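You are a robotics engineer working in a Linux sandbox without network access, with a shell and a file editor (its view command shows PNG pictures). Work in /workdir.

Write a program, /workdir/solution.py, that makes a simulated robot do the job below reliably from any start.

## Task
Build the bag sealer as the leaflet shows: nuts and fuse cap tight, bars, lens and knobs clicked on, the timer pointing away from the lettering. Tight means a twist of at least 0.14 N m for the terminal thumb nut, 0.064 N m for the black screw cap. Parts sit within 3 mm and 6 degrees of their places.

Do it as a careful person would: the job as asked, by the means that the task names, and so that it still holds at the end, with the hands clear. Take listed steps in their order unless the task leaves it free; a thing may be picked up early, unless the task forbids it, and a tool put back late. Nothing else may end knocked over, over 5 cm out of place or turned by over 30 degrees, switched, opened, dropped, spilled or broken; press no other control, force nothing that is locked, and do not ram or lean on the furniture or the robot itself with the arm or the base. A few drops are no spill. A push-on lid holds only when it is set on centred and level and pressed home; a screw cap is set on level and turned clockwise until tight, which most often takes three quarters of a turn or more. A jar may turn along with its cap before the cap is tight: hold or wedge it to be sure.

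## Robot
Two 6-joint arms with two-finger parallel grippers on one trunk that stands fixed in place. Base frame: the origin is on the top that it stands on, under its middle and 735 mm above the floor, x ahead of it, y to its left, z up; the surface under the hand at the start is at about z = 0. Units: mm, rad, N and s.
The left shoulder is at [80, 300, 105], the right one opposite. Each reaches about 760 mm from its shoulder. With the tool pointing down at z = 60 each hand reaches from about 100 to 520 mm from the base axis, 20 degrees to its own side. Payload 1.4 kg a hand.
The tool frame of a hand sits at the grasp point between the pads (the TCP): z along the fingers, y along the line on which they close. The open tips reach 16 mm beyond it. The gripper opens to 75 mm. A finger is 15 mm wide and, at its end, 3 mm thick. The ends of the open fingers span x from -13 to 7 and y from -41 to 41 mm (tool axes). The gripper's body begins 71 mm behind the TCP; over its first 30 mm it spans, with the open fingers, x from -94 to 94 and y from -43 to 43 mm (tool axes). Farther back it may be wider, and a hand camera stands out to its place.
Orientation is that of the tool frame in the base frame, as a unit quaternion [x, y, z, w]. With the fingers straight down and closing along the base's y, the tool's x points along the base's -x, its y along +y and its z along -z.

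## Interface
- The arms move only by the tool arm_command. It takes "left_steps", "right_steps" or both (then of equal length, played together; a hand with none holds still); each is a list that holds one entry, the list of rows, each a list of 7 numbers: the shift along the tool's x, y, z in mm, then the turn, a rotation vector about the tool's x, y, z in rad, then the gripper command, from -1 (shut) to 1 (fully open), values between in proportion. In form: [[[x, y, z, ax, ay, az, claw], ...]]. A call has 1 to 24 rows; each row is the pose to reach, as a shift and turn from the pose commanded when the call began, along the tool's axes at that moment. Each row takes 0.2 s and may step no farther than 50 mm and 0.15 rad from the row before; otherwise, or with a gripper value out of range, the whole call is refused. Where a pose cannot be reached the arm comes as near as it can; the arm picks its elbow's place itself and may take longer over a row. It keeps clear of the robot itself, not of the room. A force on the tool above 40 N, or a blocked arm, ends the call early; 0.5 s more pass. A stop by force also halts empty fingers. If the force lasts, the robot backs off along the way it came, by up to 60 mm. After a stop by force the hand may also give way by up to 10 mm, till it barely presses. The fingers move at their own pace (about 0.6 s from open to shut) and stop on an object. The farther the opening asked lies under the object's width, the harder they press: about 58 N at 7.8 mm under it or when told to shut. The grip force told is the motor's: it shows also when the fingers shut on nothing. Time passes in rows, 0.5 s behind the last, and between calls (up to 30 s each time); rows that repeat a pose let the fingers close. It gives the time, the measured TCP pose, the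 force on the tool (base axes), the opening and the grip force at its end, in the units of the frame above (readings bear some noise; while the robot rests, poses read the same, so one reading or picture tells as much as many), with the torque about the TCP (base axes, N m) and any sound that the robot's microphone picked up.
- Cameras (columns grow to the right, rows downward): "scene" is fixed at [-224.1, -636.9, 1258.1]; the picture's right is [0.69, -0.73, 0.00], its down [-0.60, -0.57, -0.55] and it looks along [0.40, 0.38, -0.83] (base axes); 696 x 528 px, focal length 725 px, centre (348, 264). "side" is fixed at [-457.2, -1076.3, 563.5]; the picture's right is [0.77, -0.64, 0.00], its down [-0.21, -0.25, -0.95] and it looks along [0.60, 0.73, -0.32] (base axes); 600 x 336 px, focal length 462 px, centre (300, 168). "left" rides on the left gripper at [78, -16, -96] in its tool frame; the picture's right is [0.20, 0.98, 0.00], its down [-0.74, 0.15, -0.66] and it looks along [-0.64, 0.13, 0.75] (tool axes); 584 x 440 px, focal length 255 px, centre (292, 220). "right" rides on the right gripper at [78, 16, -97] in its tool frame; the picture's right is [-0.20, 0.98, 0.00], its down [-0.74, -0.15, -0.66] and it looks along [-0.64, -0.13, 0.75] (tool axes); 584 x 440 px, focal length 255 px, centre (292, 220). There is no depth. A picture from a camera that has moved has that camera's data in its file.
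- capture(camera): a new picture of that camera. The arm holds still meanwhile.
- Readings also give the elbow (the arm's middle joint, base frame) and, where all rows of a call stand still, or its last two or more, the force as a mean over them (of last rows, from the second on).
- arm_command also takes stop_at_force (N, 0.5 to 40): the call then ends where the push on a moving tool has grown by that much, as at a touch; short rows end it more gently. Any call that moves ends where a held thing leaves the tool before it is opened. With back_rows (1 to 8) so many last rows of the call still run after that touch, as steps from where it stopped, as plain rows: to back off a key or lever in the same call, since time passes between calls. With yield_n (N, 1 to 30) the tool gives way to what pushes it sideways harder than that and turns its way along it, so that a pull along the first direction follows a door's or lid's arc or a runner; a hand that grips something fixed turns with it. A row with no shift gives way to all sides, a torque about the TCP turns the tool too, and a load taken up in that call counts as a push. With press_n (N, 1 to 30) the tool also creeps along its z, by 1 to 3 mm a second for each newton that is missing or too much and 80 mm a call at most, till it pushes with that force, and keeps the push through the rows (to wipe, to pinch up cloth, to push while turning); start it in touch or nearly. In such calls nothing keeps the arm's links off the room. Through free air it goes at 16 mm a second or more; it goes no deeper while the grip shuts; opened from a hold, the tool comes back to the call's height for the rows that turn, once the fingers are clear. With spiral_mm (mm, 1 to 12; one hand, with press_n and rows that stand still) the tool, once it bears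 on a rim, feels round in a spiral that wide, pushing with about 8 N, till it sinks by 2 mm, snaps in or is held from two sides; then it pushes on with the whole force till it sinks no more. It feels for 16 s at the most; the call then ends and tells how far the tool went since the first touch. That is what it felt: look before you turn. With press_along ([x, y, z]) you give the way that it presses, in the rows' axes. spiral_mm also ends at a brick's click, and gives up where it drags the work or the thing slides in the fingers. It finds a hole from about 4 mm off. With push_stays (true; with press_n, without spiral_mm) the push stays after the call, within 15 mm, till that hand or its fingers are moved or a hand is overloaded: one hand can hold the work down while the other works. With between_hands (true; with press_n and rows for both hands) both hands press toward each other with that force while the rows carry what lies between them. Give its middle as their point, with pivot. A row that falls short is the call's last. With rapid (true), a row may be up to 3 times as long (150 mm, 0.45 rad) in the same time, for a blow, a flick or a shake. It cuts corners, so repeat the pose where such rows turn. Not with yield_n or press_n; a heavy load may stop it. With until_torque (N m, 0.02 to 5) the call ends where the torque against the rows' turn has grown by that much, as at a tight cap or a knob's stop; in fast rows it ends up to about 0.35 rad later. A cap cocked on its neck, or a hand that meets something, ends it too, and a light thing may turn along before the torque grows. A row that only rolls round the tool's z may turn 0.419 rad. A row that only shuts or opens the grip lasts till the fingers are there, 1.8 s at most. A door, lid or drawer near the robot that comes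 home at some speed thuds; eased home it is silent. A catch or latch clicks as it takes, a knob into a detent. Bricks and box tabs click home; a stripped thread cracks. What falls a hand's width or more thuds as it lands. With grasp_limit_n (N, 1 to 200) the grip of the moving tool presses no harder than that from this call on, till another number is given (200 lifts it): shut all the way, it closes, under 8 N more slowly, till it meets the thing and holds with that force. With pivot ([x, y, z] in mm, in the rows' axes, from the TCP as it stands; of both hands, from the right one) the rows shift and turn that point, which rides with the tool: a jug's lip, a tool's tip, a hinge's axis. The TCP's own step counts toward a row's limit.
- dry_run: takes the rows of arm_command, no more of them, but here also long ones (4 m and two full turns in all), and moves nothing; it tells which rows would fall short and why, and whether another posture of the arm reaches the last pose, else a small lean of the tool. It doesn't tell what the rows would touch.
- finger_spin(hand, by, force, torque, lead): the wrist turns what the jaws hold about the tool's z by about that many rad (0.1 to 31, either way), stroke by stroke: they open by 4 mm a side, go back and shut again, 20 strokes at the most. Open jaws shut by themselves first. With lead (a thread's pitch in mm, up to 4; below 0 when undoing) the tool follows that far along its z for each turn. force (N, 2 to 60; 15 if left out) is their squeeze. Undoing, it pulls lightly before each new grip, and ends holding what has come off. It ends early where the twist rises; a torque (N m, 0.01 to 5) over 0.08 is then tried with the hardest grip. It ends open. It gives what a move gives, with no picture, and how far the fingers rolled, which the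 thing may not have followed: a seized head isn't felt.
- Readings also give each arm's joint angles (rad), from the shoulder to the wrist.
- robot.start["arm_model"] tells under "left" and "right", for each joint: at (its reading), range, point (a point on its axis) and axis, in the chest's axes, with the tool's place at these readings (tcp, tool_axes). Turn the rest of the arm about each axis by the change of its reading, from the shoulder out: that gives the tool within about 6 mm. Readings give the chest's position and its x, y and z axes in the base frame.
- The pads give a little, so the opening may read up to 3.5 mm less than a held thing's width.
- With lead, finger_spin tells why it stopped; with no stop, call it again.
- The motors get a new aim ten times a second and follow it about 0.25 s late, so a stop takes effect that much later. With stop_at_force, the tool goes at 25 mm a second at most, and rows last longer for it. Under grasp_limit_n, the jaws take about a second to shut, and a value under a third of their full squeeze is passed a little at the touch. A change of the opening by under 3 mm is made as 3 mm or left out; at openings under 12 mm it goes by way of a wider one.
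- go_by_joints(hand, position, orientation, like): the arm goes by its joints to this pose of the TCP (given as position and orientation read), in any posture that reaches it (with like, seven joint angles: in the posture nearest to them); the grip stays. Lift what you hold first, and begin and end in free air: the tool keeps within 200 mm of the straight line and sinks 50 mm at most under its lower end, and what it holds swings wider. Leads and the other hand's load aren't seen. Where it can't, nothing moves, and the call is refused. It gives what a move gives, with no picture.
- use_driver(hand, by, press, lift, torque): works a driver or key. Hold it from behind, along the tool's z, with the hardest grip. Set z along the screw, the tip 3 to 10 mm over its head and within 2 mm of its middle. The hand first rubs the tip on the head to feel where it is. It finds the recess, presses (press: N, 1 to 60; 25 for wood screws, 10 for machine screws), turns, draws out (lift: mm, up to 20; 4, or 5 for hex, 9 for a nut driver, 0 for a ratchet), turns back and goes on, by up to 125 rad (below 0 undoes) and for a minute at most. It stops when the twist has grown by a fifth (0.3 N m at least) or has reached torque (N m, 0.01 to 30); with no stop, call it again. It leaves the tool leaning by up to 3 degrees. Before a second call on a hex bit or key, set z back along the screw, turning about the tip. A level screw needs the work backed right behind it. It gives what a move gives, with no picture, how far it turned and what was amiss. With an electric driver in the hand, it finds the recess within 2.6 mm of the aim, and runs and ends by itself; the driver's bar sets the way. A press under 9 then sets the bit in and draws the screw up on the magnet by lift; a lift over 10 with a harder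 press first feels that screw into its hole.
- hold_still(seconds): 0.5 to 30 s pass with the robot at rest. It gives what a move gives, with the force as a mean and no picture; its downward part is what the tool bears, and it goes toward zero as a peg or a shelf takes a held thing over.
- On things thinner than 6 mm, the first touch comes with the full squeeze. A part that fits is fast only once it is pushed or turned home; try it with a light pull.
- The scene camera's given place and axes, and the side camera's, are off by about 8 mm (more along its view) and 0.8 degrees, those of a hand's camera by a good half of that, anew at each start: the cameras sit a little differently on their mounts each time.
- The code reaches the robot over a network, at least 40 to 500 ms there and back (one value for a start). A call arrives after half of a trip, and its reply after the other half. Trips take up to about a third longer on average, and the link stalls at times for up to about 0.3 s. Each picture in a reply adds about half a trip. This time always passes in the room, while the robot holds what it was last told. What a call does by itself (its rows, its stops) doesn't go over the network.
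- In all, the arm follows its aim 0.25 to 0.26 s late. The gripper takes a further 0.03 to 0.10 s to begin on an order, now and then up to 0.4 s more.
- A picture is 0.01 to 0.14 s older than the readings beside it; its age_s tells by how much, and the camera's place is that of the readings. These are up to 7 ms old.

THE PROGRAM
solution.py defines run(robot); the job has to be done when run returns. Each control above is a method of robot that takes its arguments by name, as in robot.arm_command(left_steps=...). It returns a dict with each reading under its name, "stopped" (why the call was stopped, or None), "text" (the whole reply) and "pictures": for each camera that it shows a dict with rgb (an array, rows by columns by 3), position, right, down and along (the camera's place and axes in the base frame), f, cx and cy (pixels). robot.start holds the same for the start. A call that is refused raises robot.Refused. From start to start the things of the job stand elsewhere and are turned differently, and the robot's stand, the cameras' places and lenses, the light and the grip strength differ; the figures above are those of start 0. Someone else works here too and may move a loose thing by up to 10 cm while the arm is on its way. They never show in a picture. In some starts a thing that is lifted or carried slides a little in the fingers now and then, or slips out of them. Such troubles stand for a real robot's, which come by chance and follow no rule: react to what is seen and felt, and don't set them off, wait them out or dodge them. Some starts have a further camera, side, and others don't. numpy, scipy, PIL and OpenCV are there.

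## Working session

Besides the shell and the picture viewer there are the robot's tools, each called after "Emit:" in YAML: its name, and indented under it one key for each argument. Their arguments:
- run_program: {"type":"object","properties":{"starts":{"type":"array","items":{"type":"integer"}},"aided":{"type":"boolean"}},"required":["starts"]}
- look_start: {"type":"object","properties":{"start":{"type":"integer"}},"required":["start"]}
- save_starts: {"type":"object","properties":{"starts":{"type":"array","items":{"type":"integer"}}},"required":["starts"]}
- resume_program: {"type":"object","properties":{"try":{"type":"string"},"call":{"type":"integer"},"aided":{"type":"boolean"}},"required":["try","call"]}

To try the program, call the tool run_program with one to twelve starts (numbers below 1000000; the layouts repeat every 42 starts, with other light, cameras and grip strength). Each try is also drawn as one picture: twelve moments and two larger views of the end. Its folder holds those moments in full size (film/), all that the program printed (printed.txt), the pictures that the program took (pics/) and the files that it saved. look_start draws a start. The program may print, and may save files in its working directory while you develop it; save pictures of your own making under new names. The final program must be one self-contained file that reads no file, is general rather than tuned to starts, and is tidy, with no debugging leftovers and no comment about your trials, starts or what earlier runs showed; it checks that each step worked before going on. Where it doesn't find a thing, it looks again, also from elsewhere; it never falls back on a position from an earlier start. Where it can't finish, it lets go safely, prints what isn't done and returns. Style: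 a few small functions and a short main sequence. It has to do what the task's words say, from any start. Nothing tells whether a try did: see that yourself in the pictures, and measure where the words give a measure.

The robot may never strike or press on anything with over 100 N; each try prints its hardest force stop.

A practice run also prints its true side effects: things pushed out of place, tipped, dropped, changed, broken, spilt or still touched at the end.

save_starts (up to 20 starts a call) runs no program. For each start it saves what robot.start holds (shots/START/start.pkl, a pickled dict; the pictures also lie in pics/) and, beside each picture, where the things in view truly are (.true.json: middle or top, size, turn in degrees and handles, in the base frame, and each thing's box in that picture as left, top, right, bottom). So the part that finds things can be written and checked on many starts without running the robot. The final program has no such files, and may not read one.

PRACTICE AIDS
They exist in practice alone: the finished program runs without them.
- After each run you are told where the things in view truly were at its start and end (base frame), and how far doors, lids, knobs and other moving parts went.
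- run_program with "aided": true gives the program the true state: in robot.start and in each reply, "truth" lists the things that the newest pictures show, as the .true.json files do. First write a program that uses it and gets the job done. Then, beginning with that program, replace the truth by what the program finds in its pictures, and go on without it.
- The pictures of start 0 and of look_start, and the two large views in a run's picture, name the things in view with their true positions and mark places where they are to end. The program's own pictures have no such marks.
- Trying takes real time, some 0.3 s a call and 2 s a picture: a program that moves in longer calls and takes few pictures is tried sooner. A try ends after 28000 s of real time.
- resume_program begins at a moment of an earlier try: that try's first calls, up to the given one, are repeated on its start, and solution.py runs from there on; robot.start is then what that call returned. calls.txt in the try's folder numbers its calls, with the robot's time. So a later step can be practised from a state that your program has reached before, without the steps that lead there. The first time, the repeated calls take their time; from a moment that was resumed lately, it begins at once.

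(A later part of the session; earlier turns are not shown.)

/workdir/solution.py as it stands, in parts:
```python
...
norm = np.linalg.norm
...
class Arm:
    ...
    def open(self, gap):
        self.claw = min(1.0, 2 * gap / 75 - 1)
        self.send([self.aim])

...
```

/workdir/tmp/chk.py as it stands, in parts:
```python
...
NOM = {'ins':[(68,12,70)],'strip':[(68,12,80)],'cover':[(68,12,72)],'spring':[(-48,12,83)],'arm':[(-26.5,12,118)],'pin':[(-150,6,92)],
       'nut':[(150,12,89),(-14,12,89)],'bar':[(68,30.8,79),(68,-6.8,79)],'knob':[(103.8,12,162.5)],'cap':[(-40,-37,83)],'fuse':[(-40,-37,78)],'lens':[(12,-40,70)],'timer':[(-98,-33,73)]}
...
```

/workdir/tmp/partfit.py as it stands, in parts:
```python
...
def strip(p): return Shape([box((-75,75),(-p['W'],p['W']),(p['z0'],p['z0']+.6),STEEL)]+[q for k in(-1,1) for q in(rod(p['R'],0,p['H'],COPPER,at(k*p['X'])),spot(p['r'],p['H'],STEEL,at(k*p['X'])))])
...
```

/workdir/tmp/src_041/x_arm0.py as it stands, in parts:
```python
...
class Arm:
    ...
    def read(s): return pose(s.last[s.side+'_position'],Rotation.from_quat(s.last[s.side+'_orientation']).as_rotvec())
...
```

View /workdir/runs/041_start209/film.png

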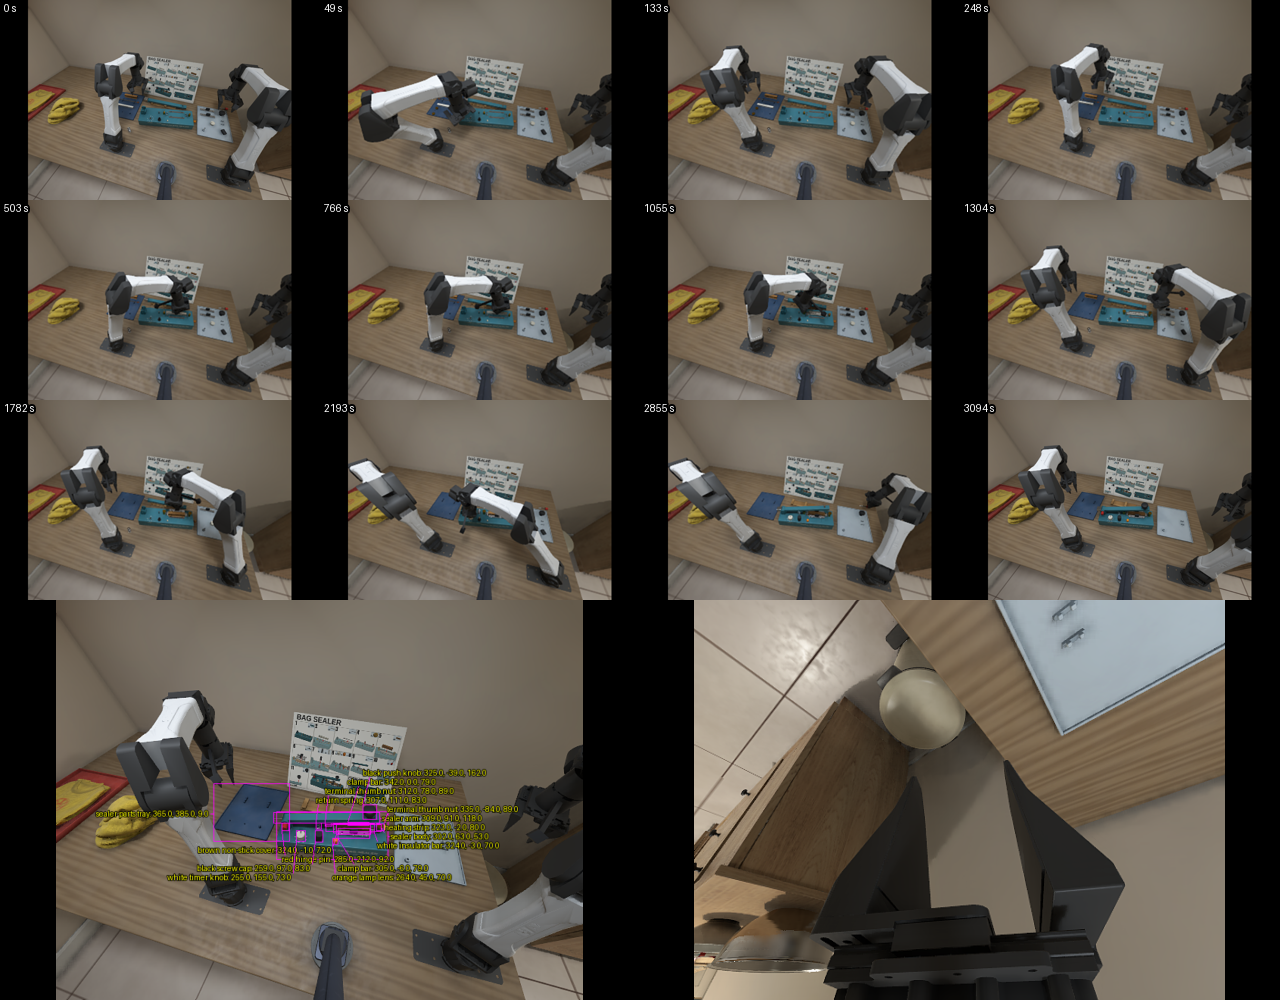

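View /workdir/tmp/m.png

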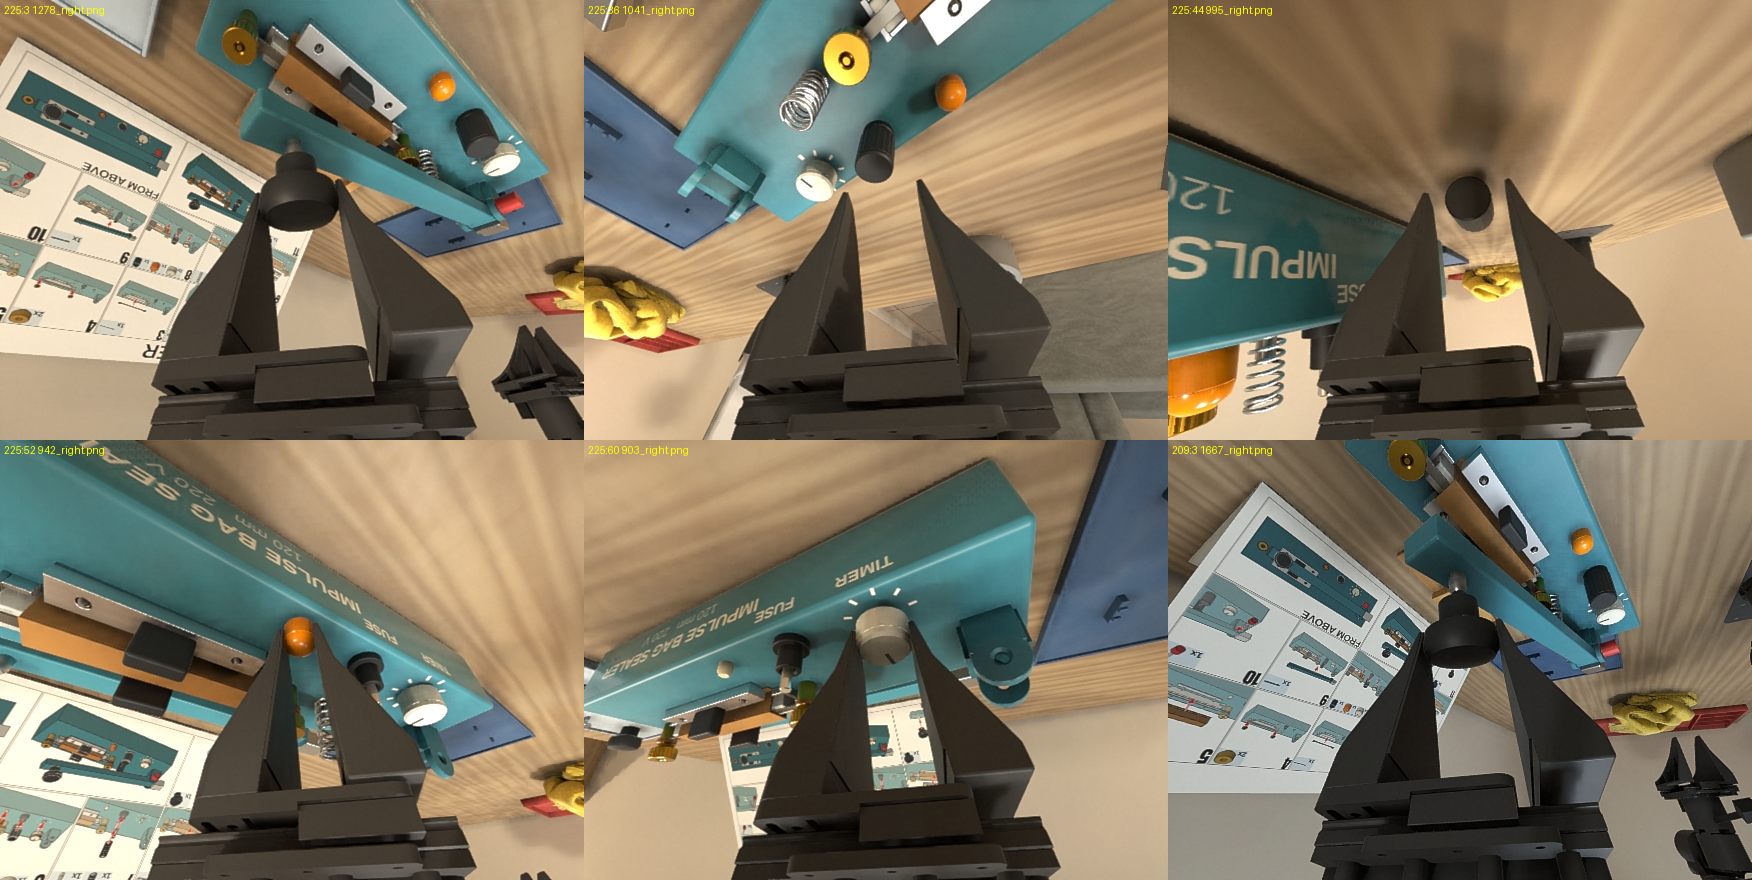

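```bash
cd /workdir; cat > tmp/chk2.py <<'E'
import numpy as np, sys
exec(open('tmp/chk.py').read().split('def check')[0])
for line in open(sys.argv[1]):
    if not line.strip(): continue
    s,text=line.strip().split(':'); rows=[r.split() for r in text.split(';')]
    bx,by,ba=map(float,rows[0][1:4])
    fixed=[r for r in rows[1:] if r[0] in('nut','bar','cap','lens','timer','spring')]
    a=np.radians(ba); R=np.array([[np.cos(a),np.sin(a)],[-np.sin(a),np.cos(a)]])
    P=np.array([r[1:3] for r in fixed],float)
    Q=np.array([min((np.array(n[:2]) for n in NOM[r[0]]),key=lambda n:np.linalg.norm(R@(p-[bx,by])-n)) for r,p in zip(fixed,P)])
    P=np.r_[P,[[bx,by]]]; Q=np.r_[Q,[[0,0]]]
    H=(P-P.mean(0)).T@(Q-Q.mean(0)); U,_,V=np.linalg.svd(H); R=(U@V).T
    f=lambda n:[R@(np.array(r[1:3],float)-P.mean(0))+Q.mean(0)-NOM[n][0][:2] for r in rows if r[0]==n][0].round(1)
    print(s,'pin',f('pin'),'arm',f('arm'),'knob',f('knob'))
E
python3 tmp/chk2.py tmp/end039.txt; echo; python3 tmp/chk2.py tmp/end041.txt; ls tmp/end*; grep -n "^def \|^class " solution.py | sed -n 95,200p
```

```text
168 pin [-1.  -0.8] arm [-0.9  0.6] knob [-0.3  2.1]
169 pin [-0.4 -1.2] arm [-1.1 -0.5] knob [-0.8 -1.1]
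170 pin [-0.1  0.1] arm [-0.7 -0.5] knob [ 0.2 -2.6]
172 pin [-0.4 -0.7] arm [-0.7 -0.3] knob [-0.6 -2.1]
173 pin [-0.7 -0.8] arm [-0.3 -0.4] knob [-0.5 -1.9]
174 pin [ 0.  -0.1] arm [-0.3  0. ] knob [-0.6 -1. ]
175 pin [-0.  -1.6] arm [-0.2  0.6] knob [-0.4  1.5]
176 pin [-0.7 -0.5] arm [-0.4  0.7] knob [-0.9 -0.1]
177 pin [-0.1 -1. ] arm [-0.8 -0. ] knob [-0.7 -0.6]
178 pin [-0.8 -0.1] arm [-0.7 -0.6] knob [-0.6 -1.7]
179 pin [-0.  -0.8] arm [-0.6 -0.4] knob [-0.9 -1.8]
180 pin [-0.2 -0.2] arm [-0.4 -0.3] knob [-0.1 -1.2]

204 pin [-0.1  0.2] arm [-0.8 -0.1] knob [-0.8 -0.1]
205 pin [-0.2 -0.1] arm [ 0.1 -0.9] knob [-0.2 -2.7]
206 pin [-0.7 -0.9] arm [-0.5 -1. ] knob [-0.8 -3.1]
207 pin [-0.3 -0.7] arm [-0.8  0.1] knob [-0.1 -0.1]
208 pin [-0.1 -0.5] arm [-0.8  1.5] knob [0.1 2.1]
209 pin [-0.3 -1.3] arm [-0.6 -0.8] knob [ 0.  -3.6]
237 pin [-0.1 -1.6] arm [-0.4  0.4] knob [-0.6  1.2]
241 pin [-0.6 -0.1] arm [-0.5 -1.1] knob [-0.3 -2.7]
210 pin [-0.9 -0.2] arm [-0.9 -0.1] knob [-0.3  0.1]
213 pin [-0.7  0.7] arm [-0.2  0.1] knob [-0.2  0. ]
225 pin [-0.7  0.6] arm [-0.8 -1.1] knob [-0.4 -2.7]
233 pin [-0.7  0.2] arm [-0.9 -1.3] knob [-0.2 -4.2]
tmp/end039.txt
tmp/end041.txt
1757:def push_home(arm):
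1775:def inspect(cell, arm, part, height):
1787:def in_place(part, height):
1802:def stroke(arm, part, path):
1818:def tighten(cell, part):
1845:def look_round(cell):
1858:def let_go(cell):
1875:def move(cell, part):
1899:def advance(cell, part):
1913:def build(cell):
1931:def run(robot):
```

```bash
cd /workdir; wc -l src/*; cat src/k_main*
```

```text
   152 src/a_geom.py
    62 src/b_kin.py
   211 src/c_see.py
    93 src/d_models.py
    42 src/e1.py
    26 src/e10.py
    23 src/e11.py
    12 src/e12.py
    60 src/e13.py
    10 src/e2.py
    27 src/e3.py
    36 src/e4.py
    23 src/e5.py
    29 src/e6.py
    15 src/e7.py
    18 src/e8.py
    12 src/e9.py
    15 src/e_cal.py
   232 src/f_arm.py
   323 src/g_plan.py
   171 src/h_cell.py
   309 src/i_find.py
   318 src/j_move.py
   109 src/k_main.py
    25 src/x_arm0.py
    56 src/x_core.py
    53 src/x_dev.py
    20 src/x_filter.py
    25 src/x_log.py
    52 src/x_truth.py
    94 src/x_vis0.py
  2653 total


# ---------------------------------------------------------------- the job

def look_round(cell):
    """Finds the furniture and all parts that are not yet mounted."""
    cell.survey()
    find_furniture(cell)
    for part in cell.parts:
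        if part.done:
            part.T = part.goal
        elif part.name == "fuse" and part.T is None:
            part.T = cell.trays[1].T @ SOCKET @ at(0, 0, 6)
    seek(cell, [part for part in cell.parts if not part.done], cell.views)
    cell.known = True
    dev_report(cell)


def let_go(cell):
    """Puts back what a hand still holds, and lifts both hands."""
    for arm in cell.arms:
        with contextlib.suppress(Trouble):
            if arm.load and norm((arm.held - arm.load.goal)[:3, 3]) < arm.load.depth + 4:
                draw_out(arm)
        with contextlib.suppress(Trouble):
            if arm.load and arm.holds:
                set_down(cell, arm, arm.source)
        with contextlib.suppress(Trouble):
            if arm.claw < -0.99:
                if arm.load:
                    arm.load.T, arm.load = cell.ground().drop(arm.load, arm.held), None
                arm.open(arm.gap + 12)
            arm.creep(arm.raised(arm.tool, 30))


def move(cell, part):
    """One move of a part: into its place, or to where it can be gripped better."""
    try:
        arm, grip, part.T, goal, final = checked_plan(cell, part)
        part.shun(arm, grip)
        if not reach_for(cell, arm, part, grip):
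            return
    except Trouble:
        part.forget()
        raise
    pick(cell, arm, part, grip)
    if not final:
        set_down(cell, arm, goal)
        truth_log(cell,arm,part)
        return
    part.seat = inv(part.base.T) @ goal
    insert(cell, arm)
    try:
        release(cell, arm)
    finally:
        part.done, part.suspect = part.clicks and arm.clicked, False
    truth_log(cell,arm,part)
    if not part.clicks:
        inspect(cell, arm, part, part.loose)


def advance(cell, part):
    """Takes a part one step nearer to being mounted."""
    if part.T is None:
        for other in cell.parts:
            other.T = other.T if other.done else None
        part.sure *= 0.95
        raise Trouble(f"the {part.name} is not to be seen")
    if part.clicks or part.suspect or not in_place(part, part.loose):
        return move(cell, part)
    if part.twist:
        tighten(cell, part)
    part.done = True


def build(cell):
    """Mounts the parts in their order; after any trouble, looks round anew and goes on from what is there."""
    while part := next((part for part in cell.parts if not part.done), None):
        if not part.tries: log('==',part.name,'t',max(a.reply['t'] for a in cell.arms),'cpu %.0f'%time.process_time())
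        dev_cap(cell)
        part.tries += 1
        if part.tries > 18:
            raise Trouble(f"the {part.name} could not be mounted")
        try:
            if not cell.known or part.T is None:
                look_round(cell)
            advance(cell, part)
        except Trouble as trouble:
            log('TROUBLE',trouble)
            print(f"Looking round anew, as {trouble}.")
            let_go(cell)
            cell.known = False
        if part.done:
            part.T = part.goal


def run(robot):
    watch(robot)
    cell = Cell(robot)
    try:
        build(cell)
        print("The sealer is built.")
    except Trouble as trouble:
        print(f"Stopped, as {trouble}. Not done:", ", ".join(part.name for part in cell.parts if not part.done))
        let_go(cell)
    for arm in cell.arms:
        with contextlib.suppress(Trouble):
            cell.travel(arm, posture(arm, *PARKED))
    log('end t',max(a.reply['t'] for a in cell.arms),'cpu',time.process_time())
```

```bash
cd /workdir; cat src/j_move.py
```

```text
# ---------------------------------------------------------------- taking a part and laying it down

def clamped(part, grip, hold):
    """How a part that lies between the open fingers will sit once they have shut on it."""
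    rolls = part.round and abs(grip.tool[2, 1]) < 0.5
    axis, contact = hold[:3, :3] @ (Z if rolls else grip.tool[:3, 1]), place(hold, grip.contact)
    return pose(contact * [1, 0, 1], np.cross(axis, unit(axis * [1, 0, 1]) if rolls else Y)) @ pose(-contact) @ hold


def reach_for(cell, arm, part, grip):
    """Comes down round a part step by step, looking at it after each. False if it proves to lie the other way round."""
    known, views, lean = part.T, [], 0.5 if part.steady else 4
    arm.open(cell.ground(part).opening(known @ grip.tool, grip.width))
    top = cell.approach(arm, known @ grip.tool, 40)
    cov = doubt((3, 3, 2 * part.sharp), (lean, lean, 4 if part.round else 1.5), inv(known) @ pose(place(known, part.middle)))
    if part.round:
        cov[5] = cov[:, 5] = 0
    for height in [*range(top, 30, -25), 14, 0]:
        goal = arm.raised(part.T @ grip.tool, height)
        arm.creep(goal)
        if height < 30:
            arm.settle(arm.forward(goal), place(inv(grip.tool), part.ends(0) / 3 + grip.contact), 1.2)
        views.append(arm.look())
        found = fit(part.shape, known, cov, views, cell.scenery(part), (0.3, 0.1), 300)
        part.T = pointed(part, moved(known, found.steps[-1]), views[-1:], 30)
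        log('    see h%d'%height,np.array(found.supports)*100, twist(inv(known)@part.T)*DEG, 'miss', twist(inv(arm.tool)@part.T@grip.tool)*DEG)
        snap(views[-1],[(part.shape,part.T)],'p_'+part.name)
        if found.supports[-1] < 0.6 * part.sure:
            raise Trouble(f"the {part.name} is not where it was")
        if height == 14 and turn_round(part, views):
            arm.creep(arm.raised(arm.tool, 30))
            return False
    return True


def pick(cell, arm, part, grip):
    """Grips the part that lies between the fingers, lifts it and looks how it sits."""
    arm.hold = arm.taken = clamped(part, grip, inv(arm.tool) @ part.T)
    arm.grip, arm.source = grip, part.T
    if norm(place(arm.hold, grip.contact) - place(inv(grip.tool), grip.contact)) > 4.5:
        raise Trouble(f"the fingers did not get round the {part.name}")
    arm.shut(max(part.squeeze, 45 * (abs(grip.contact[0]) > 80)))
    log('  gap', arm.gap, 'width', grip.width, arm.reply[arm.side+'_grasp_force'])
    if not arm.holds:
        arm.open(grip.width + 10)
        raise Trouble(f"the fingers did not shut on the {part.name} alone")
    arm.load, part.T, part.handled = part, None, True
    if within(arm, part.depth):
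        draw_out(arm)
    arm.creep(arm.raised(arm.tool, 25))
    cell.measure(arm, arm.look())


def release(cell, arm):
    """Opens the fingers and takes them away: upward, or backward where one of them lies under the part."""
    part, tool = arm.load, arm.tool
    part.T, part.steady, arm.load = arm.held, False, None
    arm.open(min(cell.ground(part).opening(tool, arm.grip.width), arm.grip.width + 12))
    under = abs(tool[2, 1])
    arm.creep(arm.raised(tool @ at(0, 0, -8 - 25 * under), 20 * (1 - under)))


def set_down(cell, arm, T):
    """Lays the held part down in about this pose, which may be a little aslant, and lets it go."""
    part, tool = arm.load, T @ inv(arm.hold)
    if np.isinf(effort(arm, tool[None], cell.ground(), arm.grip.width)):
        tool = T @ arm.grip.tool
    floor = place(landed(cell, part, T), part.points)[:, 2].min()
    top = cell.approach(arm, tool, 25)
    cell.measure(arm, arm.look())
    tool = at(0, 0, floor - place(tool @ arm.hold, part.points)[:, 2].min()) @ tool
    tool = at(0, 0, max(0, -1 - cell.ground().clearance(tool, arm.gap + 6, 1))) @ tool
    for height in (*range(top, 10, -20), 3, -2):
        arm.creep(arm.raised(tool, height), 3)
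    release(cell, arm)
    part.T = landed(cell, part, part.T)


# ---------------------------------------------------------------- putting a part in its place

# where to try a part, in mm from its seat: along the camera's view, where a picture tells least, and across it
PECKS = np.array([(0, 0), (0.9, 0.4), (0, -0.4), (1.8, 0), (-0.9, 0), (2.8, 0), (0, 0.9), (0, -0.9), (-1.8, 0)])


def heights(arm, seat):
    """How far the ends of the held part still are from a seat, along the way in."""
    return place(inv(seat) @ arm.held, arm.load.ends(0))[:, 2]


def within(arm, height):
    """Whether the held part is on its way in, at less than this height over its seat."""
    ends = arm.load.ends(0)
    misses = place(inv(arm.load.goal) @ arm.held @ arm.load.symmetries, ends) - ends
    return ((norm(misses[..., :2] * arm.load.care, axis=2) < 5.5) & (misses[..., 2] > -3.5) & (misses[..., 2] < height)).all(1).any()


def way_in(arm, entry):
    """The turn, for each mm, of the one joint that moves the part's tip most nearly along its way in; and a frame with z along that move."""
    _, axes, points = arm.chain.links(arm.joints(entry @ inv(arm.hold)))
    moves = np.cross(axes, place(entry, arm.load.tip * Z) - points) @ entry[:3, :3]
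    k = 1 if entry[2, 2] > 0.9 else abs(unit(moves)[:5, 2]).argmax()
    return np.eye(6)[k] / moves[k, 2], entry @ pose(turn=np.cross(Z, unit(moves[k] / moves[k, 2])))


def before(arm, entry, distance):
    """The joint angles that hold the part this far before its entry: the last 8 mm on the arc of one joint, the rest above."""
    q = arm.joints(entry @ inv(arm.hold)) + min(distance, 8) * way_in(arm, entry)[0]
    return arm.raised(arm.forward(q), max(distance - 8, 0))


def take_bearings(cell, arm):
    """Looks where the hand is, how the part sits in it, and how the thing stands that is to take the part."""
    view, base = cell.locate(arm), arm.load.base
    cell.measure(arm, view)
    if base is not cell.body:
        others = cell.scenery(base) + [(arm.load.shape, arm.held)]
        base.T = fit(base.shape, base.T, doubt((0.5, 0.5, 0.3), (0.7, 1, 0.4)), [view], others, count=800).T
        log('    base',twist(inv(base.goal)@base.T)*DEG)


def line_up(cell, arm, spot, care):
    """Brings the part to 5 mm before a spot over its seat, till the picture shows it there; care weighs the miss in x and y."""
    part = arm.load
    for _ in range(5):
        take_bearings(cell, arm)
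        entry = part.goal @ pose(spot)
        goal, points = arm.forward(before(arm, entry, 5)), place(arm.hold, part.ends(part.tip))
        frame = way_in(arm, entry)[1][:3, :3] * [*care, 1]
        miss = (place(goal, points) - place(arm.tool, points)) @ frame
        log('  miss', miss.ravel(), 'tilt %.1f'%angle(goal[:3,2],arm.tool[:3,2]), 't', arm.reply['t'])
        if norm(miss[:, :2], axis=1).max() < 0.55 and abs(miss[:, 2]).max() < 2.8:
            return
        arm.settle(goal, points, 0.4, frame)
    if abs(miss).max() > 5:
        raise Trouble(f"the {part.name} does not come over its place")


def enter(arm, entry):
    """Moves the part 3 mm past an entry by one joint alone, so that friction keeps the other joints where they are."""
    rate, length = -way_in(arm, entry)[0], heights(arm, entry).mean() + 3
    aim, q = arm.chain.solve(np.array([arm.aim, arm.read]))[0]
    steps = np.outer(np.minimum(np.arange(2, max(length, 0) + 4, 2), length), rate)
    arm.play(np.where(rate != 0, q + arm.lead(q, np.sign(rate)) + steps, aim))


def wiggle(arm, force):
    """Pushes lightly and rocks the wrist round, to free a part that has caught."""
    push, around = arm.strain(force), np.arange(16) * np.pi / 4
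    rocking = np.outer(np.cos(around), [0, 0, 0, 1, 0, 0]) + np.outer(np.sin(around), [0, 0, 0, 0, 1, 1])
    arm.bear(np.vstack([push + rocking * (arm.lead(arm.q, np.ones(6)) + 0.008), push, push]))


def slide_in(arm, seat):
    """Feeds the part toward its seat, to its stop or till it will go no farther."""
    part, least, stalls = arm.load, np.inf, 0
    while (left := heights(arm, seat).mean() - part.stop) > 0.8:
        step = min(left + 2, 6)
        stalls = 0 if left < least - 0.3 * step else stalls + 1
        if stalls and (left < 2.5 or stalls > 2 or part.hinged):
            return
        if stalls:
            wiggle(arm, -seat[:3, 2] * (4 * stalls if part.push else 4))
            state(arm,seat,'  wiggled')
        least, left = min(least, left), heights(arm, seat).mean() - part.stop
        arm.creep(arm.joints(seat @ at(0, 0, part.stop + max(left - step, -2)) @ inv(arm.hold)), 2.5)
        state(arm,seat,'  slid')


def insert(cell, arm):
    """Brings the held part before its seat, slides it in and pushes it home; where it catches, draws back and aims anew."""
    part, entry = arm.load, arm.load.goal @ at(0, 0, arm.load.depth)
    top = cell.approach(arm, arm.forward(before(arm, entry, 8)), 20)
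    take_bearings(cell, arm)
    for distance in (*range(top + 8, 15, -20), 6):
        arm.creep(before(arm, entry, distance))
    away, pushes = unit(-(inv(arm.hold) @ arm.mount)[:3, 3] * [1, 1, 0]), 0
    for offset in PECKS @ [away, np.cross(Z, away)]:
        line_up(cell, arm, offset + part.depth * Z, part.care)
        seat, arm.sounds = part.goal @ pose(offset), ""
        state(arm,seat,'  lined')
        enter(arm, seat @ at(0, 0, part.depth))
        state(arm,seat,'  entered')
        slide_in(arm, seat)
        take_bearings(cell, arm)
        state(arm,part.goal,'  looked')
        truth_log(cell,arm,part)
        if arm.clicked or within(arm, part.guided):
            if bed(cell, arm) if part.hinged else push_home(arm):
                return
            pushes += 1
        draw_out(arm)
        if pushes > 2 or angle(arm.hold[:3, 2], arm.grip.tool[2, :3]) > 8:
            break
    if part.name == "pin":
        cell.lever.done, cell.lever.suspect = False, True
    raise Trouble(f"the {part.name} does not go in")


def bed(cell, arm):
    """Lowers the lever's hub into its saddle and works it to the bottom, to which it does not slide by itself. True if it lies there."""
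    part = arm.load
    arm.creep(before(arm, part.goal, 7))
    line_up(cell, arm, Z, (1, 0.3))
    state(arm,part.goal,'  over bed')
    enter(arm, part.goal @ pose(Z))
    state(arm,part.goal,'  entered bed')
    truth_log(cell,arm,part)
    for shift in (-5, 5, 0):
        arm.creep(arm.joints(part.goal @ at(shift, 0, -4) @ inv(arm.hold)), 2.5)
        state(arm,part.goal,'  rocked')
        truth_log(cell,arm,part)
    arm.relax()
    take_bearings(cell, arm)
    state(arm,part.goal,'  bedded')
    truth_log(cell,arm,part)
    return within(arm, 6)


def draw_out(arm):
    """Takes the held part back along its way in, to before its entry."""
    part, tool, now = arm.load, arm.tool, heights(arm, arm.load.goal).mean()
    for height in np.r_[now + 12:part.depth:12, part.depth + 7]:
        arm.creep(arm.joints(pose((height - now) * part.goal[:3, 2]) @ tool))


def push_home(arm):
    """Pushes the part harder and harder, till a step past its click or with the most that it needs. False if it does not stay clicked."""
    way, forces = -arm.held[:3, 2], range(10, arm.load.push + 1, 4)
    try:
        for force in forces:
            last = arm.clicked or force == forces[-1]
            arm.press(force * way)
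            state(arm,arm.load.goal,'  push %d'%force)
            if heights(arm, arm.load.goal).mean() < -8 - force / 4:
                raise Trouble(f"the {arm.load.name} gives way")
            if last:
                arm.relax()
                state(arm,arm.load.goal,'  relaxed')
                if arm.clicked:
                    break
    except Trouble:
        arm.relax()
    return arm.clicked or not arm.load.clicks


def inspect(cell, arm, part, height):
    """Looks where a part lies that has been let go and should be this high over its seat."""
    view, frame = cell.locate(arm), pose(part.middle)
    exact, loose = (fit(part.shape, T, doubt(mm, degrees, frame), [view], cell.scenery(part), count=500)
                    for T, mm, degrees in ((part.goal @ at(0, 0, height), (0.7, 0.7, 0.4), 1), (part.T, (2.5, 2.5, 2), 3)))
    found, least = (loose, 0.48) if loose.support > exact.support + 0.06 else (exact, 0.33)
    part.T = found.T
    log('  inspect %.2f %.2f'%(exact.support,loose.support),twist(inv(part.goal)@exact.T)*DEG,twist(inv(part.goal)@loose.T)*DEG)
    snap(view,[(part.shape,part.T)],'r_'+part.name)
    truth_log(cell,arm,part)
    if found.support < least:
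        part.forget()
        raise Trouble(f"the {part.name} is not where it was let go")


def in_place(part, height):
    """Whether a part is seen to lie at its seat, or no more than this high over it."""
    ends, slack = (part.ends(0), 2.3) if part.name == "pin" else (part.ends(part.middle[2]), 1)
    for T in inv(part.goal) @ part.T @ part.symmetries:
        miss = place(T, ends) - ends
        if angle(T[:3, 2], Z) < 8 * slack and norm(miss[:, :2], axis=1).max() < 2.4 * slack and miss[:, 2].mean() < height + 2.4 * slack:
            return True
    return False


# ---------------------------------------------------------------- screwing

IDLE_TWIST = 0.11  # N m that the joints' friction may add to the reading


def stroke(arm, part, path):
    """Grips the part, turns it along a path and opens. True if it resists with more twist than it needs, or the grip slips on it."""
    arm.shut(part.squeeze)
    if not arm.holds:
        raise Trouble(f"the fingers did not shut on the {part.name} alone")
    try:
        arm.trace(path + arm.strain(-2 * Z))
        tight = arm.reply[arm.side + "_wrist_torque"][2] > part.twist + IDLE_TWIST
    except Trouble as trouble:
        if "left the tool" not in str(trouble):
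            raise
        tight = True
    r=arm.reply; log('  stroke',tight,'gap',arm.gap,r[arm.side+'_grasp_force'],'torque',r[arm.side+'_wrist_torque'],'F',r[arm.side+'_wrist_force'],'lag',arm.lag*1000,'t',r['t'])
    arm.open(arm.grip.width + 12)
    return tight


def tighten(cell, part):
    """Turns a nut or cap clockwise, stroke by stroke, down its thread and on till it has three times been felt to be tight."""
    arm, grip, tools = best_stroke(cell, part)
    log('stroke',arm.side,len(tools)*7.5,'lean %.0f'%angle(tools[0,:3,2],-Z))
    arm.open(grip.width + 12)
    top = cell.approach(arm, tools[0], 25)
    cell.locate(arm)
    for height in (*range(top, 10, -20), 0):
        arm.creep(arm.raised(tools[0], height))
    cell.locate(arm)
    path, tight, arm.grip = arm.solve(tools)[0], 0, grip
    for _ in range(11 * 48 // len(tools)):
        arm.settle(tools[0], place(inv(grip.tool), [grip.contact]), 1.5)
        part.thread -= (len(tools) - 1) / 48
        resists = stroke(arm, part, path)
        if part.thread < 0:
            tight, part.squeeze = tight + resists, min(part.squeeze + 4 * (not resists), 60)
        if tight == 3:
            break
        arm.trace(path[abs(path - arm.q).max(1).argmin() + 1::-1])
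    arm.creep(arm.raised(arm.tool, 25))
    inspect(cell, arm, part, 0)
    if tight < 3 or not in_place(part, 0):
        raise Trouble(f"the {part.name} does not come tight")
```

```bash
cd /workdir; cat src/f_arm.py; cat src/h_cell.py
```

```text
# ---------------------------------------------------------------- one arm

# by how many mrad each motor trails: on its own, and more for each 300 mm at which its joint bears the wrist
FRICTION = np.array([[7.5, -3.85, 2, 8.4, 13, 13], [0, 21.1, 15.2, 34, 0, 0]])
SAG = np.array([[0, 1, -2.5, 0, 0, 0], [0, -3.5, 0, 0, 0, 0]])
STIFFNESS = np.array([80, 80, 80, 10, 10, 10]) * 1000
UP = np.array([0, -1.0, 0, 0, 0, 0])


class Trouble(Exception):
    """A step did not work."""


class Arm:
    """An arm and its camera. Poses are true ones, except for read and aim, which are those of the motors."""

    def __init__(self, robot, side):
        self.robot, self.side, self.sign, self.flaws = robot, side, 1 if side == "left" else -1, FLAW_MEAN
        self.chain = Chain(robot.start["arm_model"][side], np.array(robot.start["chest position"]))
        self.claw, self.extra, self.sounds, self.refused = 1.0, np.zeros((2, 2, 6)), "", []
        self.note(robot.start)
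        self.aim = self.read
        self.given = self.mount = inv(self.read) @ camera_pose(robot.start["pictures"][side])
        self.gain, self.offset = np.ones(3), np.eye(4)
        self.other = self.load = self.grip = self.source = self.hold = self.taken = None

    def note(self, reply):
        side = self.side
        self.q = np.array(reply[side + "_joint angles"])[JOINTS]
        self.read = pose(reply[side + "_position"], Rotation.from_quat(reply[side + "_orientation"]).as_rotvec())
        self.gap, self.reply = reply[side + "_finger_gap"], reply
        self.sounds += str(reply.get("heard", ""))
        heard(self)

    def flaw(self, q):
        return moved(np.eye(4), flaw_slopes(self.chain, q) @ self.flaws)

    @property
    def lag(self):
        return np.linalg.lstsq(self.chain.jacobian(self.q), twist(inv(self.read) @ self.aim), rcond=None)[0]

    @property
    def geared(self):
        """The reading, less the play of the gears toward the side that each motor pulls to."""
        return moved(self.read, -self.chain.jacobian(self.q) @ (PLAY * np.tanh(self.lag / 0.004)))

    @property
    def tool(self):
        return self.offset @ self.geared @ self.flaw(self.q)

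    @property
    def held(self):
        return self.tool @ self.hold

    @property
    def holds(self):
        return abs(self.gap - self.grip.width + 1) < 2.8

    @property
    def clicked(self):
        return max(self.sounds.rfind("snap"), self.sounds.rfind("click")) > self.sounds.rfind("pop")

    def solve(self, poses, rounds=2):
        """The joint readings that truly bring the tool to these poses, and the room that the joints have left."""
        q, room = self.chain.solve(poses)
        for _ in range(rounds):
            q, room = self.chain.solve(inv(self.offset) @ poses @ inv(self.flaw(q)))
        return q, room

    def joints(self, tool):
        return self.solve(tool)[0][0]

    def forward(self, q):
        return self.offset @ self.chain.forward(q) @ self.flaw(q)

    def lead(self, q, way):
        """How far ahead the motors must aim for the joints to move this way against their friction."""
        _, axes, points = self.chain.links(q)
        lever = abs((np.cross(Z, points[..., 4:5, :] - points) * axes).sum(-1)) / 300
        return (way * np.maximum(FRICTION[0] + FRICTION[1] * lever, 7.5) + abs(way) * (SAG[0] + SAG[1] * lever)) / 1000

    def ask(self, control, rows, **options):
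        try:
            return control(**{self.side + "_steps": [rows]}, **options)
        except self.robot.Refused as refusal:
            raise Trouble(f"the {self.side} arm refused a move: {refusal}") from refusal

    def send(self, aims, **options):
        """Plays the aims as rows."""
        for first in range(0, len(aims), 24):
            rows = [[*map(float, twist(inv(self.aim) @ aim)), self.claw] for aim in aims[first:first + 24]]
            self.note(self.ask(self.robot.arm_command, rows, **options))
            self.aim = aims[first:first + 24][-1]
            if self.reply["stopped"] or "out of reach" in self.reply["text"]:
                short, self.aim, why = twist(inv(self.read) @ self.aim), self.read, self.reply["stopped"]
                self.anchor()
                if why or norm(short[:3]) > 25 or norm(short[3:]) > 0.2:
                    raise Trouble(f"the {self.side} arm was stopped: {why or 'out of reach'}")
            elif "leant" in self.reply["text"]:
                raise Trouble(f"the {self.side} arm touched something")

    def reaches(self, route, tool, gap):
        """Asks the robot whether the hand can come down from a route to a pose, with the lead that this takes, without meeting it."""
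        route, q = np.array([self.q, *route]), self.joints(tool)
        marks = np.cumsum([0, *norm(np.diff(route, axis=0), axis=1)])
        path = np.transpose([np.interp(np.linspace(0, marks[-1], 15)[1:], marks, angles) for angles in route.T])
        path = np.vstack([path, q, q + 1.2 * self.lead(q, np.tanh((q - route[-1]) / 0.01))])
        steps = np.array([twist(inv(self.aim) @ T) for T in self.chain.forward(path)])
        for last, step in itertools.pairwise(steps[:, 3:]):
            step[:] = min(step, step - 2 * np.pi * unit(step), key=lambda same: norm(same - last))
        rows = [[*map(float, step), min(1.0, 2 * gap / 75 - 1)] for step in steps]
        text = self.ask(self.robot.dry_run, rows)["text"]
        short = "15 (" in text or "16 (" in text
        self.refused += [tool] * short
        log('    dry',short,text[:150])
        return not short

    def play(self, path, **options):
        """Aims at these joint angles in turn, with rows put in between where a step is too long for one."""
        rows = [self.chain.solve(self.aim)[0][0]]
        for goal in path:
            step = twist(inv(self.chain.forward(rows[-1])) @ self.chain.forward(goal))
            rows += list(np.linspace(rows[-1], goal, int(max(norm(step[:3]) / 40, norm(step[3:]) / 0.145)) + 2)[1:])
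        self.send(self.chain.forward(np.array(rows[1:])), **options)

    def follow(self, path, pace=30.0):
        """Goes through the joint angles of a path, easing in and out, at pace mm a row at most."""
        for goal in path:
            start = self.chain.solve(self.aim)[0][0]
            between = self.chain.forward(np.linspace(start, goal, 21))
            steps = np.array([twist(inv(a) @ b) for a, b in zip(between, between[1:])])
            rows = int(25 * max(norm(steps[:, :3], axis=1).max() / pace, norm(steps[:, 3:], axis=1).max() / 0.14)) + 1
            share = np.arange(1, rows + 1) / rows
            share -= 0.22 * np.sin(2 * np.pi * share) / (2 * np.pi)
            self.play(start + np.outer(share, goal - start))

    def trace(self, path):
        """Runs through joint angles that lie close together, leading each joint past its friction."""
        self.play(path + self.lead(path, np.tanh(np.gradient(path, axis=0) / 0.003)))

    def open(self, gap):
        self.claw = min(1.0, 2 * gap / 75 - 1)
        self.send([self.aim])

    def shut(self, force):
        self.claw = -1.0
        self.send([self.aim], grasp_limit_n=force)

    def raised(self, tool, height):
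        """The joint angles that lift a pose: straight up where the arm can, curving away from its foot if that is near, else by the shoulder."""
        outward = (tool[:3, 3] - self.chain.points[0]) * [1, 1, 0]
        away = np.clip(5 - norm(outward) / 30, 0, 1) * height * min(height / 80, 0.5) * unit(outward)
        q, room = self.solve(np.array([pose(height * Z + away) @ tool, tool]))
        return q[0] if room[0] > 0.06 else q[1] + UP * height / max(norm(outward), 150)

    def creep(self, goal, pace=5.0):
        """Goes a short way to these joint angles, leading each joint past its friction."""
        change = goal - self.chain.solve(self.geared)[0][0]
        change *= abs(change) > 0.002
        rows = int(max(norm(self.chain.jacobian(self.q)[:3] @ change) / pace, abs(change).max() / 0.05)) + 1
        start = self.chain.solve(self.read)[0][0]
        ramp = start + np.outer(np.r_[1:rows + 1, rows] / rows, change)
        self.play(np.vstack([ramp + self.lead(ramp, np.sign(change)), start + change]))
        crept(self,start,change)

    def strain(self, force, torque=(0, 0, 0)):
        """How far beyond their places the motors must aim for the fingertips to exert a force and a torque."""
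        force, torque = np.array([force, torque]) @ self.tool[:3, :3]
        return self.chain.jacobian(self.q).T @ np.r_[force, torque + np.cross(8 * Z, force)] / STIFFNESS

    def bear(self, strains):
        self.play(self.chain.solve(self.read)[0] + strains)

    def press(self, force):
        strain = self.strain(force)
        self.bear(np.array([(self.lag + strain) / 2, strain, strain, strain]))

    def relax(self):
        for share in (0.5, 0, 0):
            self.bear(np.array([share * self.lag] * 2))

    def anchor(self):
        """Makes sure that the motors aim where they are thought to, which a stop or a press leaves in doubt."""
        with contextlib.suppress(self.robot.Refused):
            self.note(self.robot.go_by_joints(hand=self.side, position=self.aim[:3, 3].tolist(),
                                              orientation=Rotation.from_matrix(self.aim[:3, :3]).as_quat().tolist()))

    def settle(self, goal, points, tolerance, frame=np.eye(4)):
        """Brings points that ride with the tool to where they are at the goal: roughly, then with the wrist across the frame's z."""
        self.extra[0] = 0
        for _ in range(10):
            tool, J = self.tool, self.chain.jacobian(self.q)
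            miss, error = (place(goal, points) - place(tool, points)) @ frame[:3, :3], twist(inv(tool) @ goal)
            across = norm(miss[:, :2], axis=1).max()
            if across > 3.5 or abs(miss[:, 2]).max() > 2.2 or norm(error[3:]) > 0.035:
                change = np.linalg.lstsq(J, error, rcond=None)[0]
                self.nudge(change * (abs(change) > 0.003))
            elif across > tolerance:
                moves = (J[:3, 3:].T[:, None] + np.cross(J[3:, 3:].T[:, None], points)) @ tool[:3, :3].T @ frame[:3, :2]
                change = np.linalg.lstsq(np.vstack([moves.reshape(3, -1).T, np.diag([10, 10, 20])]),
                                         np.r_[miss[:, :2].ravel(), 0, 0, 0], rcond=None)[0]
                self.nudge(np.r_[0, 0, 0, change * (abs(change) > 0.0008)])
            else:
                log('    settled',_,'%.1f'%across,miss[:,2])
                return
        log('    UNSETTLED','%.1f'%across,miss[:,2],'extra',(self.extra*1000).reshape(4,6).round().astype(int).tolist())
        self.anchor()

    def nudge(self, change):
        """Turns the joints a little: by leading them past their friction, or for the least steps by a short kick."""
        J, before, way, lag = self.chain.jacobian(self.q), self.geared, np.sign(change), self.lag
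        small = abs(change) < 0.006
        kind = small.astype(int), (change > 0).astype(int), range(6)
        lead = self.lead(self.q, way) * (1 + small) + way * self.extra[kind]
        rest = np.where((change == 0) & (abs(lag) < 0.005), lag, change)
        self.bear(np.array([rest + lead + 1.5 * small * change, *[rest + ~small * lead] * 2, rest, rest]))
        short = way * (change - np.linalg.lstsq(J, twist(inv(before) @ self.geared), rcond=None)[0])
        nudged(self,change,short*way,lag,lead,self.extra[kind])
        self.extra[kind] = np.minimum(self.extra[kind] + np.clip(np.where(small, 1.2, 0.5) * short, -0.004, 0.004), 0.025)

    def look(self):
        picture = self.robot.capture(camera=self.side)["pictures"][self.side]
        view = View(picture, self.gain, self.tool @ self.mount, [(fingers(self.gap, 0.7), inv(self.mount))])
        view.arm, view.read, view.slopes = self, self.geared, flaw_slopes(self.chain, self.q)
        return view


def camera_pose(picture):
    axes = np.transpose([picture[name] for name in ("right", "down", "along")])
    return pose(picture["position"], Rotation.from_matrix(axes).as_rotvec())


# ---------------------------------------------------------------- the work cell

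SURVEY = [(0, 340, 175, 9, 0), (0, 430, 150, 13, 0), (25, 430, 150, 13, 0), (40, 340, 175, 9, 0), (15, 340, 175, 9, 0),
          (35, 230, 175, 5, 0), (30, 180, 165, 3, 100), (-10, 230, 175, 5, 0), (-30, 180, 165, 3, -100), (-55, 230, 175, 5, 0),
          (-70, 330, 175, 9, 0), (-45, 340, 175, 9, 0), (-30, 430, 150, 13, 0), (-15, 340, 175, 9, 0)]


def true_mount(given, views):
    """Where a camera sits on its hand, by how the open fingers show in its views."""
    shape, cov = fingers(75), doubt((2.5, 2.9, 6), 0.4, given)
    starts = [given @ at(*shift) @ inv(given) for shift in itertools.product((-4, 0, 4), (-4, 0, 4), (-8, 0, 8))]
    T = max((fit(shape, T, cov, views) for T in starts), key=lambda found: found.support).T
    for _ in range(2):
        T = fit(shape, T, cov / 16, views).T
    return inv(T) @ given


class Cell:
    """The two arms and all that is known to be on the table."""

    def __init__(self, robot):
        self.arms = [Arm(robot, side) for side in ("left", "right")]
        self.arms[0].other, self.arms[1].other = self.arms[::-1]
        self.body, self.rest = Thing("body", body_shape()), Thing("rest", REST)
        self.parts = parts(self.body)
        self.lever = self.parts[-1].base
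        self.trays = [Thing("tray", tray_shape(colour), outline=tray_outline(colour)) for colour in (BLUE, GREY)]
        self.obstacles = [Thing("mast", Shape([rod(55, 0, 110, BLACK, at(30, -20))]), np.eye(4))]
        self.views, self.surveys, self.known = [], 0, False

    def things(self, *but):
        return [thing for thing in (self.body, *self.trays, self.rest, *self.parts) if thing.T is not None and thing not in but]

    def scenery(self, *but):
        return [(thing.shape, thing.T) for thing in self.things(*but)]

    def ground(self, *but):
        return Ground(self.things(*but) + self.obstacles)

    def level(self, points):
        """The height of the table, the tray or the body's deck under each point."""
        within = lambda thing, *half: (abs(place(inv(thing.T), points)[..., :2]) < half).all(-1)
        return np.maximum(DECK * within(self.body, 175, 55), 6 * (within(self.trays[0], 103, 118) | within(self.trays[1], 103, 118)))

    def hover(self, part, T):
        """How high the lowest spot of a part in this pose is over that level."""
        points = place(T, part.points)
        return points[:, 2].min() - self.level(points[points[:, 2] < points[:, 2].min() + 1].mean(0))

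    def survey(self):
        """Looks over the table with each hand, each time from other places, and finds each camera's colour cast and place."""
        ground, shift, self.views = self.ground(), [8 * np.sin(2 * self.surveys), 0, 0, 0, 0], []
        self.surveys += 1
        for arm in self.arms:
            arm.anchor()
            self.travel(arm, posture(arm, *PARKED))
            arm.open(75)
        for arm in self.arms:
            views = []
            for stop in SURVEY:
                choices = posture(arm, *np.add(stop, shift)) + np.outer(np.arange(0, 0.6, 0.05), UP)
                self.travel(arm, choices[np.argmax(ground.leeway(arm, choices, 20) > 0)])
                views.append(arm.look())
            self.travel(arm, posture(arm, *PARKED))
            gain = TABLE / np.median([tone for view in views for tone in table_tone(view.rgb)], 0)
            arm.gain = arm.gain * gain
            for view in views:
                view.rgb *= gain
                view.T, view.near = arm.given, []
            if arm.mount is arm.given:
                arm.mount = true_mount(arm.given, views[::4])
            for view in views:
                view.near = [(fingers(75, 0.7), inv(arm.mount))]
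            self.views += views
        self.place_views()

    def place_views(self):
        for view in self.views:
            view.tool = moved(view.read, view.slopes @ view.arm.flaws)
            view.T = view.tool @ view.arm.mount

    def calibrate(self, marks, blurs):
        """Finds the flaws of both arms together with the places of some large things."""
        cov = block_diag(*[np.diag(FLAW_SIZE ** 2)] * 2, *[doubt((15, 15, 0.01), (0.001, 0.001, 4))] * len(marks))
        slots = np.split(np.eye(len(cov)), np.cumsum([len(FLAW_SIZE)] * 2 + [6] * len(marks))[:-1])
        for blur in blurs:
            sights = []
            for view, (mark, slot) in itertools.product(self.views, zip(marks, slots[2:])):
                if view.pixels(place(mark.T, mark.outline.points))[1].mean() > 0.2:
                    frame = inv(mark.T) @ view.tool
                    H = slot - adjoint(frame) @ view.slopes @ slots[self.arms.index(view.arm)]
                    sights.append(Sight(view, mark.outline, mark.T, [(m.outline, m.T) for m in marks if m is not mark], H, doubt(0.5, 0.2, frame)))
            found = align(sights, cov, 400, blur, sum((FLAW_MEAN - arm.flaws) @ slot for arm, slot in zip(self.arms, slots)))
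            for arm, slot in zip(self.arms, slots):
                arm.flaws = arm.flaws + slot @ found.step
            for mark, slot in zip(marks, slots[2:]):
                mark.T = moved(mark.T, slot @ found.step)
            self.place_views()
        log('calibrated', found.support)

    def route(self, arm, goal):
        """A way to these joint angles, with the elbow opened and the shoulder raised as far as the arm and the things on the table ask."""
        ground, ends = self.ground(), np.array([arm.chain.solve(arm.aim)[0][0], goal])
        detours = [np.maximum(ends - [0, 0, bend, 0, 0, 0], np.minimum(ends, 0.15)) for bend in (0, 0.25, 0.5)]
        detour = detours[np.argmin([crowding(arm, np.linspace(*way, 20)).max() + k for k, way in enumerate(detours)])]
        for margin, lifts in itertools.product((16, 6), sorted(itertools.product((0, 0.1, 0.2, 0.35, 0.5, 0.7), repeat=2), key=sum)):
            corners = np.vstack([ends[0], detour, ends[1]]) + np.outer(np.repeat(lifts, 2), UP)
            if ground.leeway(arm, np.vstack([np.linspace(*corners[k:k + 2], n) for k, n in enumerate((4, 40, 4))]), margin).min() > 0:
                return [q for last, q in itertools.pairwise([ends[0], *corners, goal]) if (q != last).any()]
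        raise Trouble(f"the {arm.side} arm has no free way")

    def travel(self, arm, goal):
        arm.offset = np.eye(4)
        arm.follow(self.route(arm, goal), 30 if arm.load else 45)
        arm.anchor()

    def make_way(self, arm, tool):
        """Parks the other hand out of this one's way to a pose."""
        aside, parked = (posture(arm.other, *spot) for spot in (ASIDE, PARKED))
        choices = [aside] if abs(tool[1, 3] - arm.other.chain.points[0, 1]) < 170 else [aside, parked]
        if abs(choices - arm.other.q).max(1).min() > 0.1:
            self.travel(arm.other, choices[-1])

    def approach(self, arm, tool, least):
        """Goes to where the hand is safely above a pose, and gives that height."""
        self.make_way(arm, tool)
        ground = self.ground()
        height = next((h for h in range(least, 140, 10) if ground.leeway(arm, arm.raised(tool, h), 10) > 4), 140)
        self.travel(arm, arm.raised(tool, height))
        return height

    def locate(self, arm):
        """Takes a picture and corrects the hand's pose by how the body shows in it."""
        view, body, tool = arm.look(), self.body, arm.tool
        others = self.scenery(body) + ([(arm.load.shape, arm.held)] if arm.load else [])
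        fits = []
        for size in itertools.takewhile(lambda _: not fits or fits[0].support < 0.6, (1.5, 5)):
            fits.append(fit(body.shape, body.T, doubt(size, size / 3, inv(body.T) @ tool), [view], others, count=1500))
        found = fits[-1] if fits[-1].support > fits[0].support + 0.02 else fits[0]
        if found.support < 0.35:
            snap(view,[(body.shape,body.T)],'lost')
            raise Trouble("the body is not where it was")
        log('    locate',*('%.2f'%f.support for f in fits), twist(inv(tool) @ body.T @ inv(found.T) @ tool)*DEG)
        arm.offset = body.T @ inv(found.T) @ arm.offset
        view.T = arm.tool @ arm.mount
        return view

    def measure(self, arm, view):
        """Finds how the part sits in the fingers. The farther it seems to have slid in them, the better that has to show."""
        part, tool, pads = arm.load, arm.tool, pose(place(arm.taken, arm.grip.contact))
        if not arm.holds:
            raise Trouble(f"the {part.name} is not well in the fingers")

        def refit(hold, mm=1, degrees=2, across=1.0):
            cov = doubt((mm, 0.2 * across, mm if mm > 1 else part.sharp), (across, degrees, 0.7 * across), inv(hold) @ pads)
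            found = fit(part.shape, tool @ hold, cov, [view], self.scenery())
            return found.support, inv(tool) @ found.T

        (best, hold), taken = refit(arm.taken), arm.taken
        log('    measure %.2f'%best, twist(inv(pads)@hold@inv(taken)@pads)*DEG)
        for swing, mm, degrees in [(0, 4, 10)] + [(swing, 1, 2) for swing in (-5, 5, -10, 10) if not part.round]:
            support, slid = refit(refit(pads @ turn(Y, swing) @ inv(pads) @ taken, mm, degrees, 0.1)[1])
            slide = twist(inv(pads) @ slid @ inv(taken) @ pads)
            support -= 0.04 + 0.012 * norm(slide[:3]) + 0.2 * norm(slide[3:])
            if support > best:
                log('    SLID %.2f'%support, slide*DEG)
                best, hold, arm.taken = support, slid, slid
        arm.hold = inv(tool) @ pointed(part, tool @ hold, [view], 25)
        snap(view,[(part.shape,arm.held),(self.body.shape,self.body.T)],'m_'+part.name)
```

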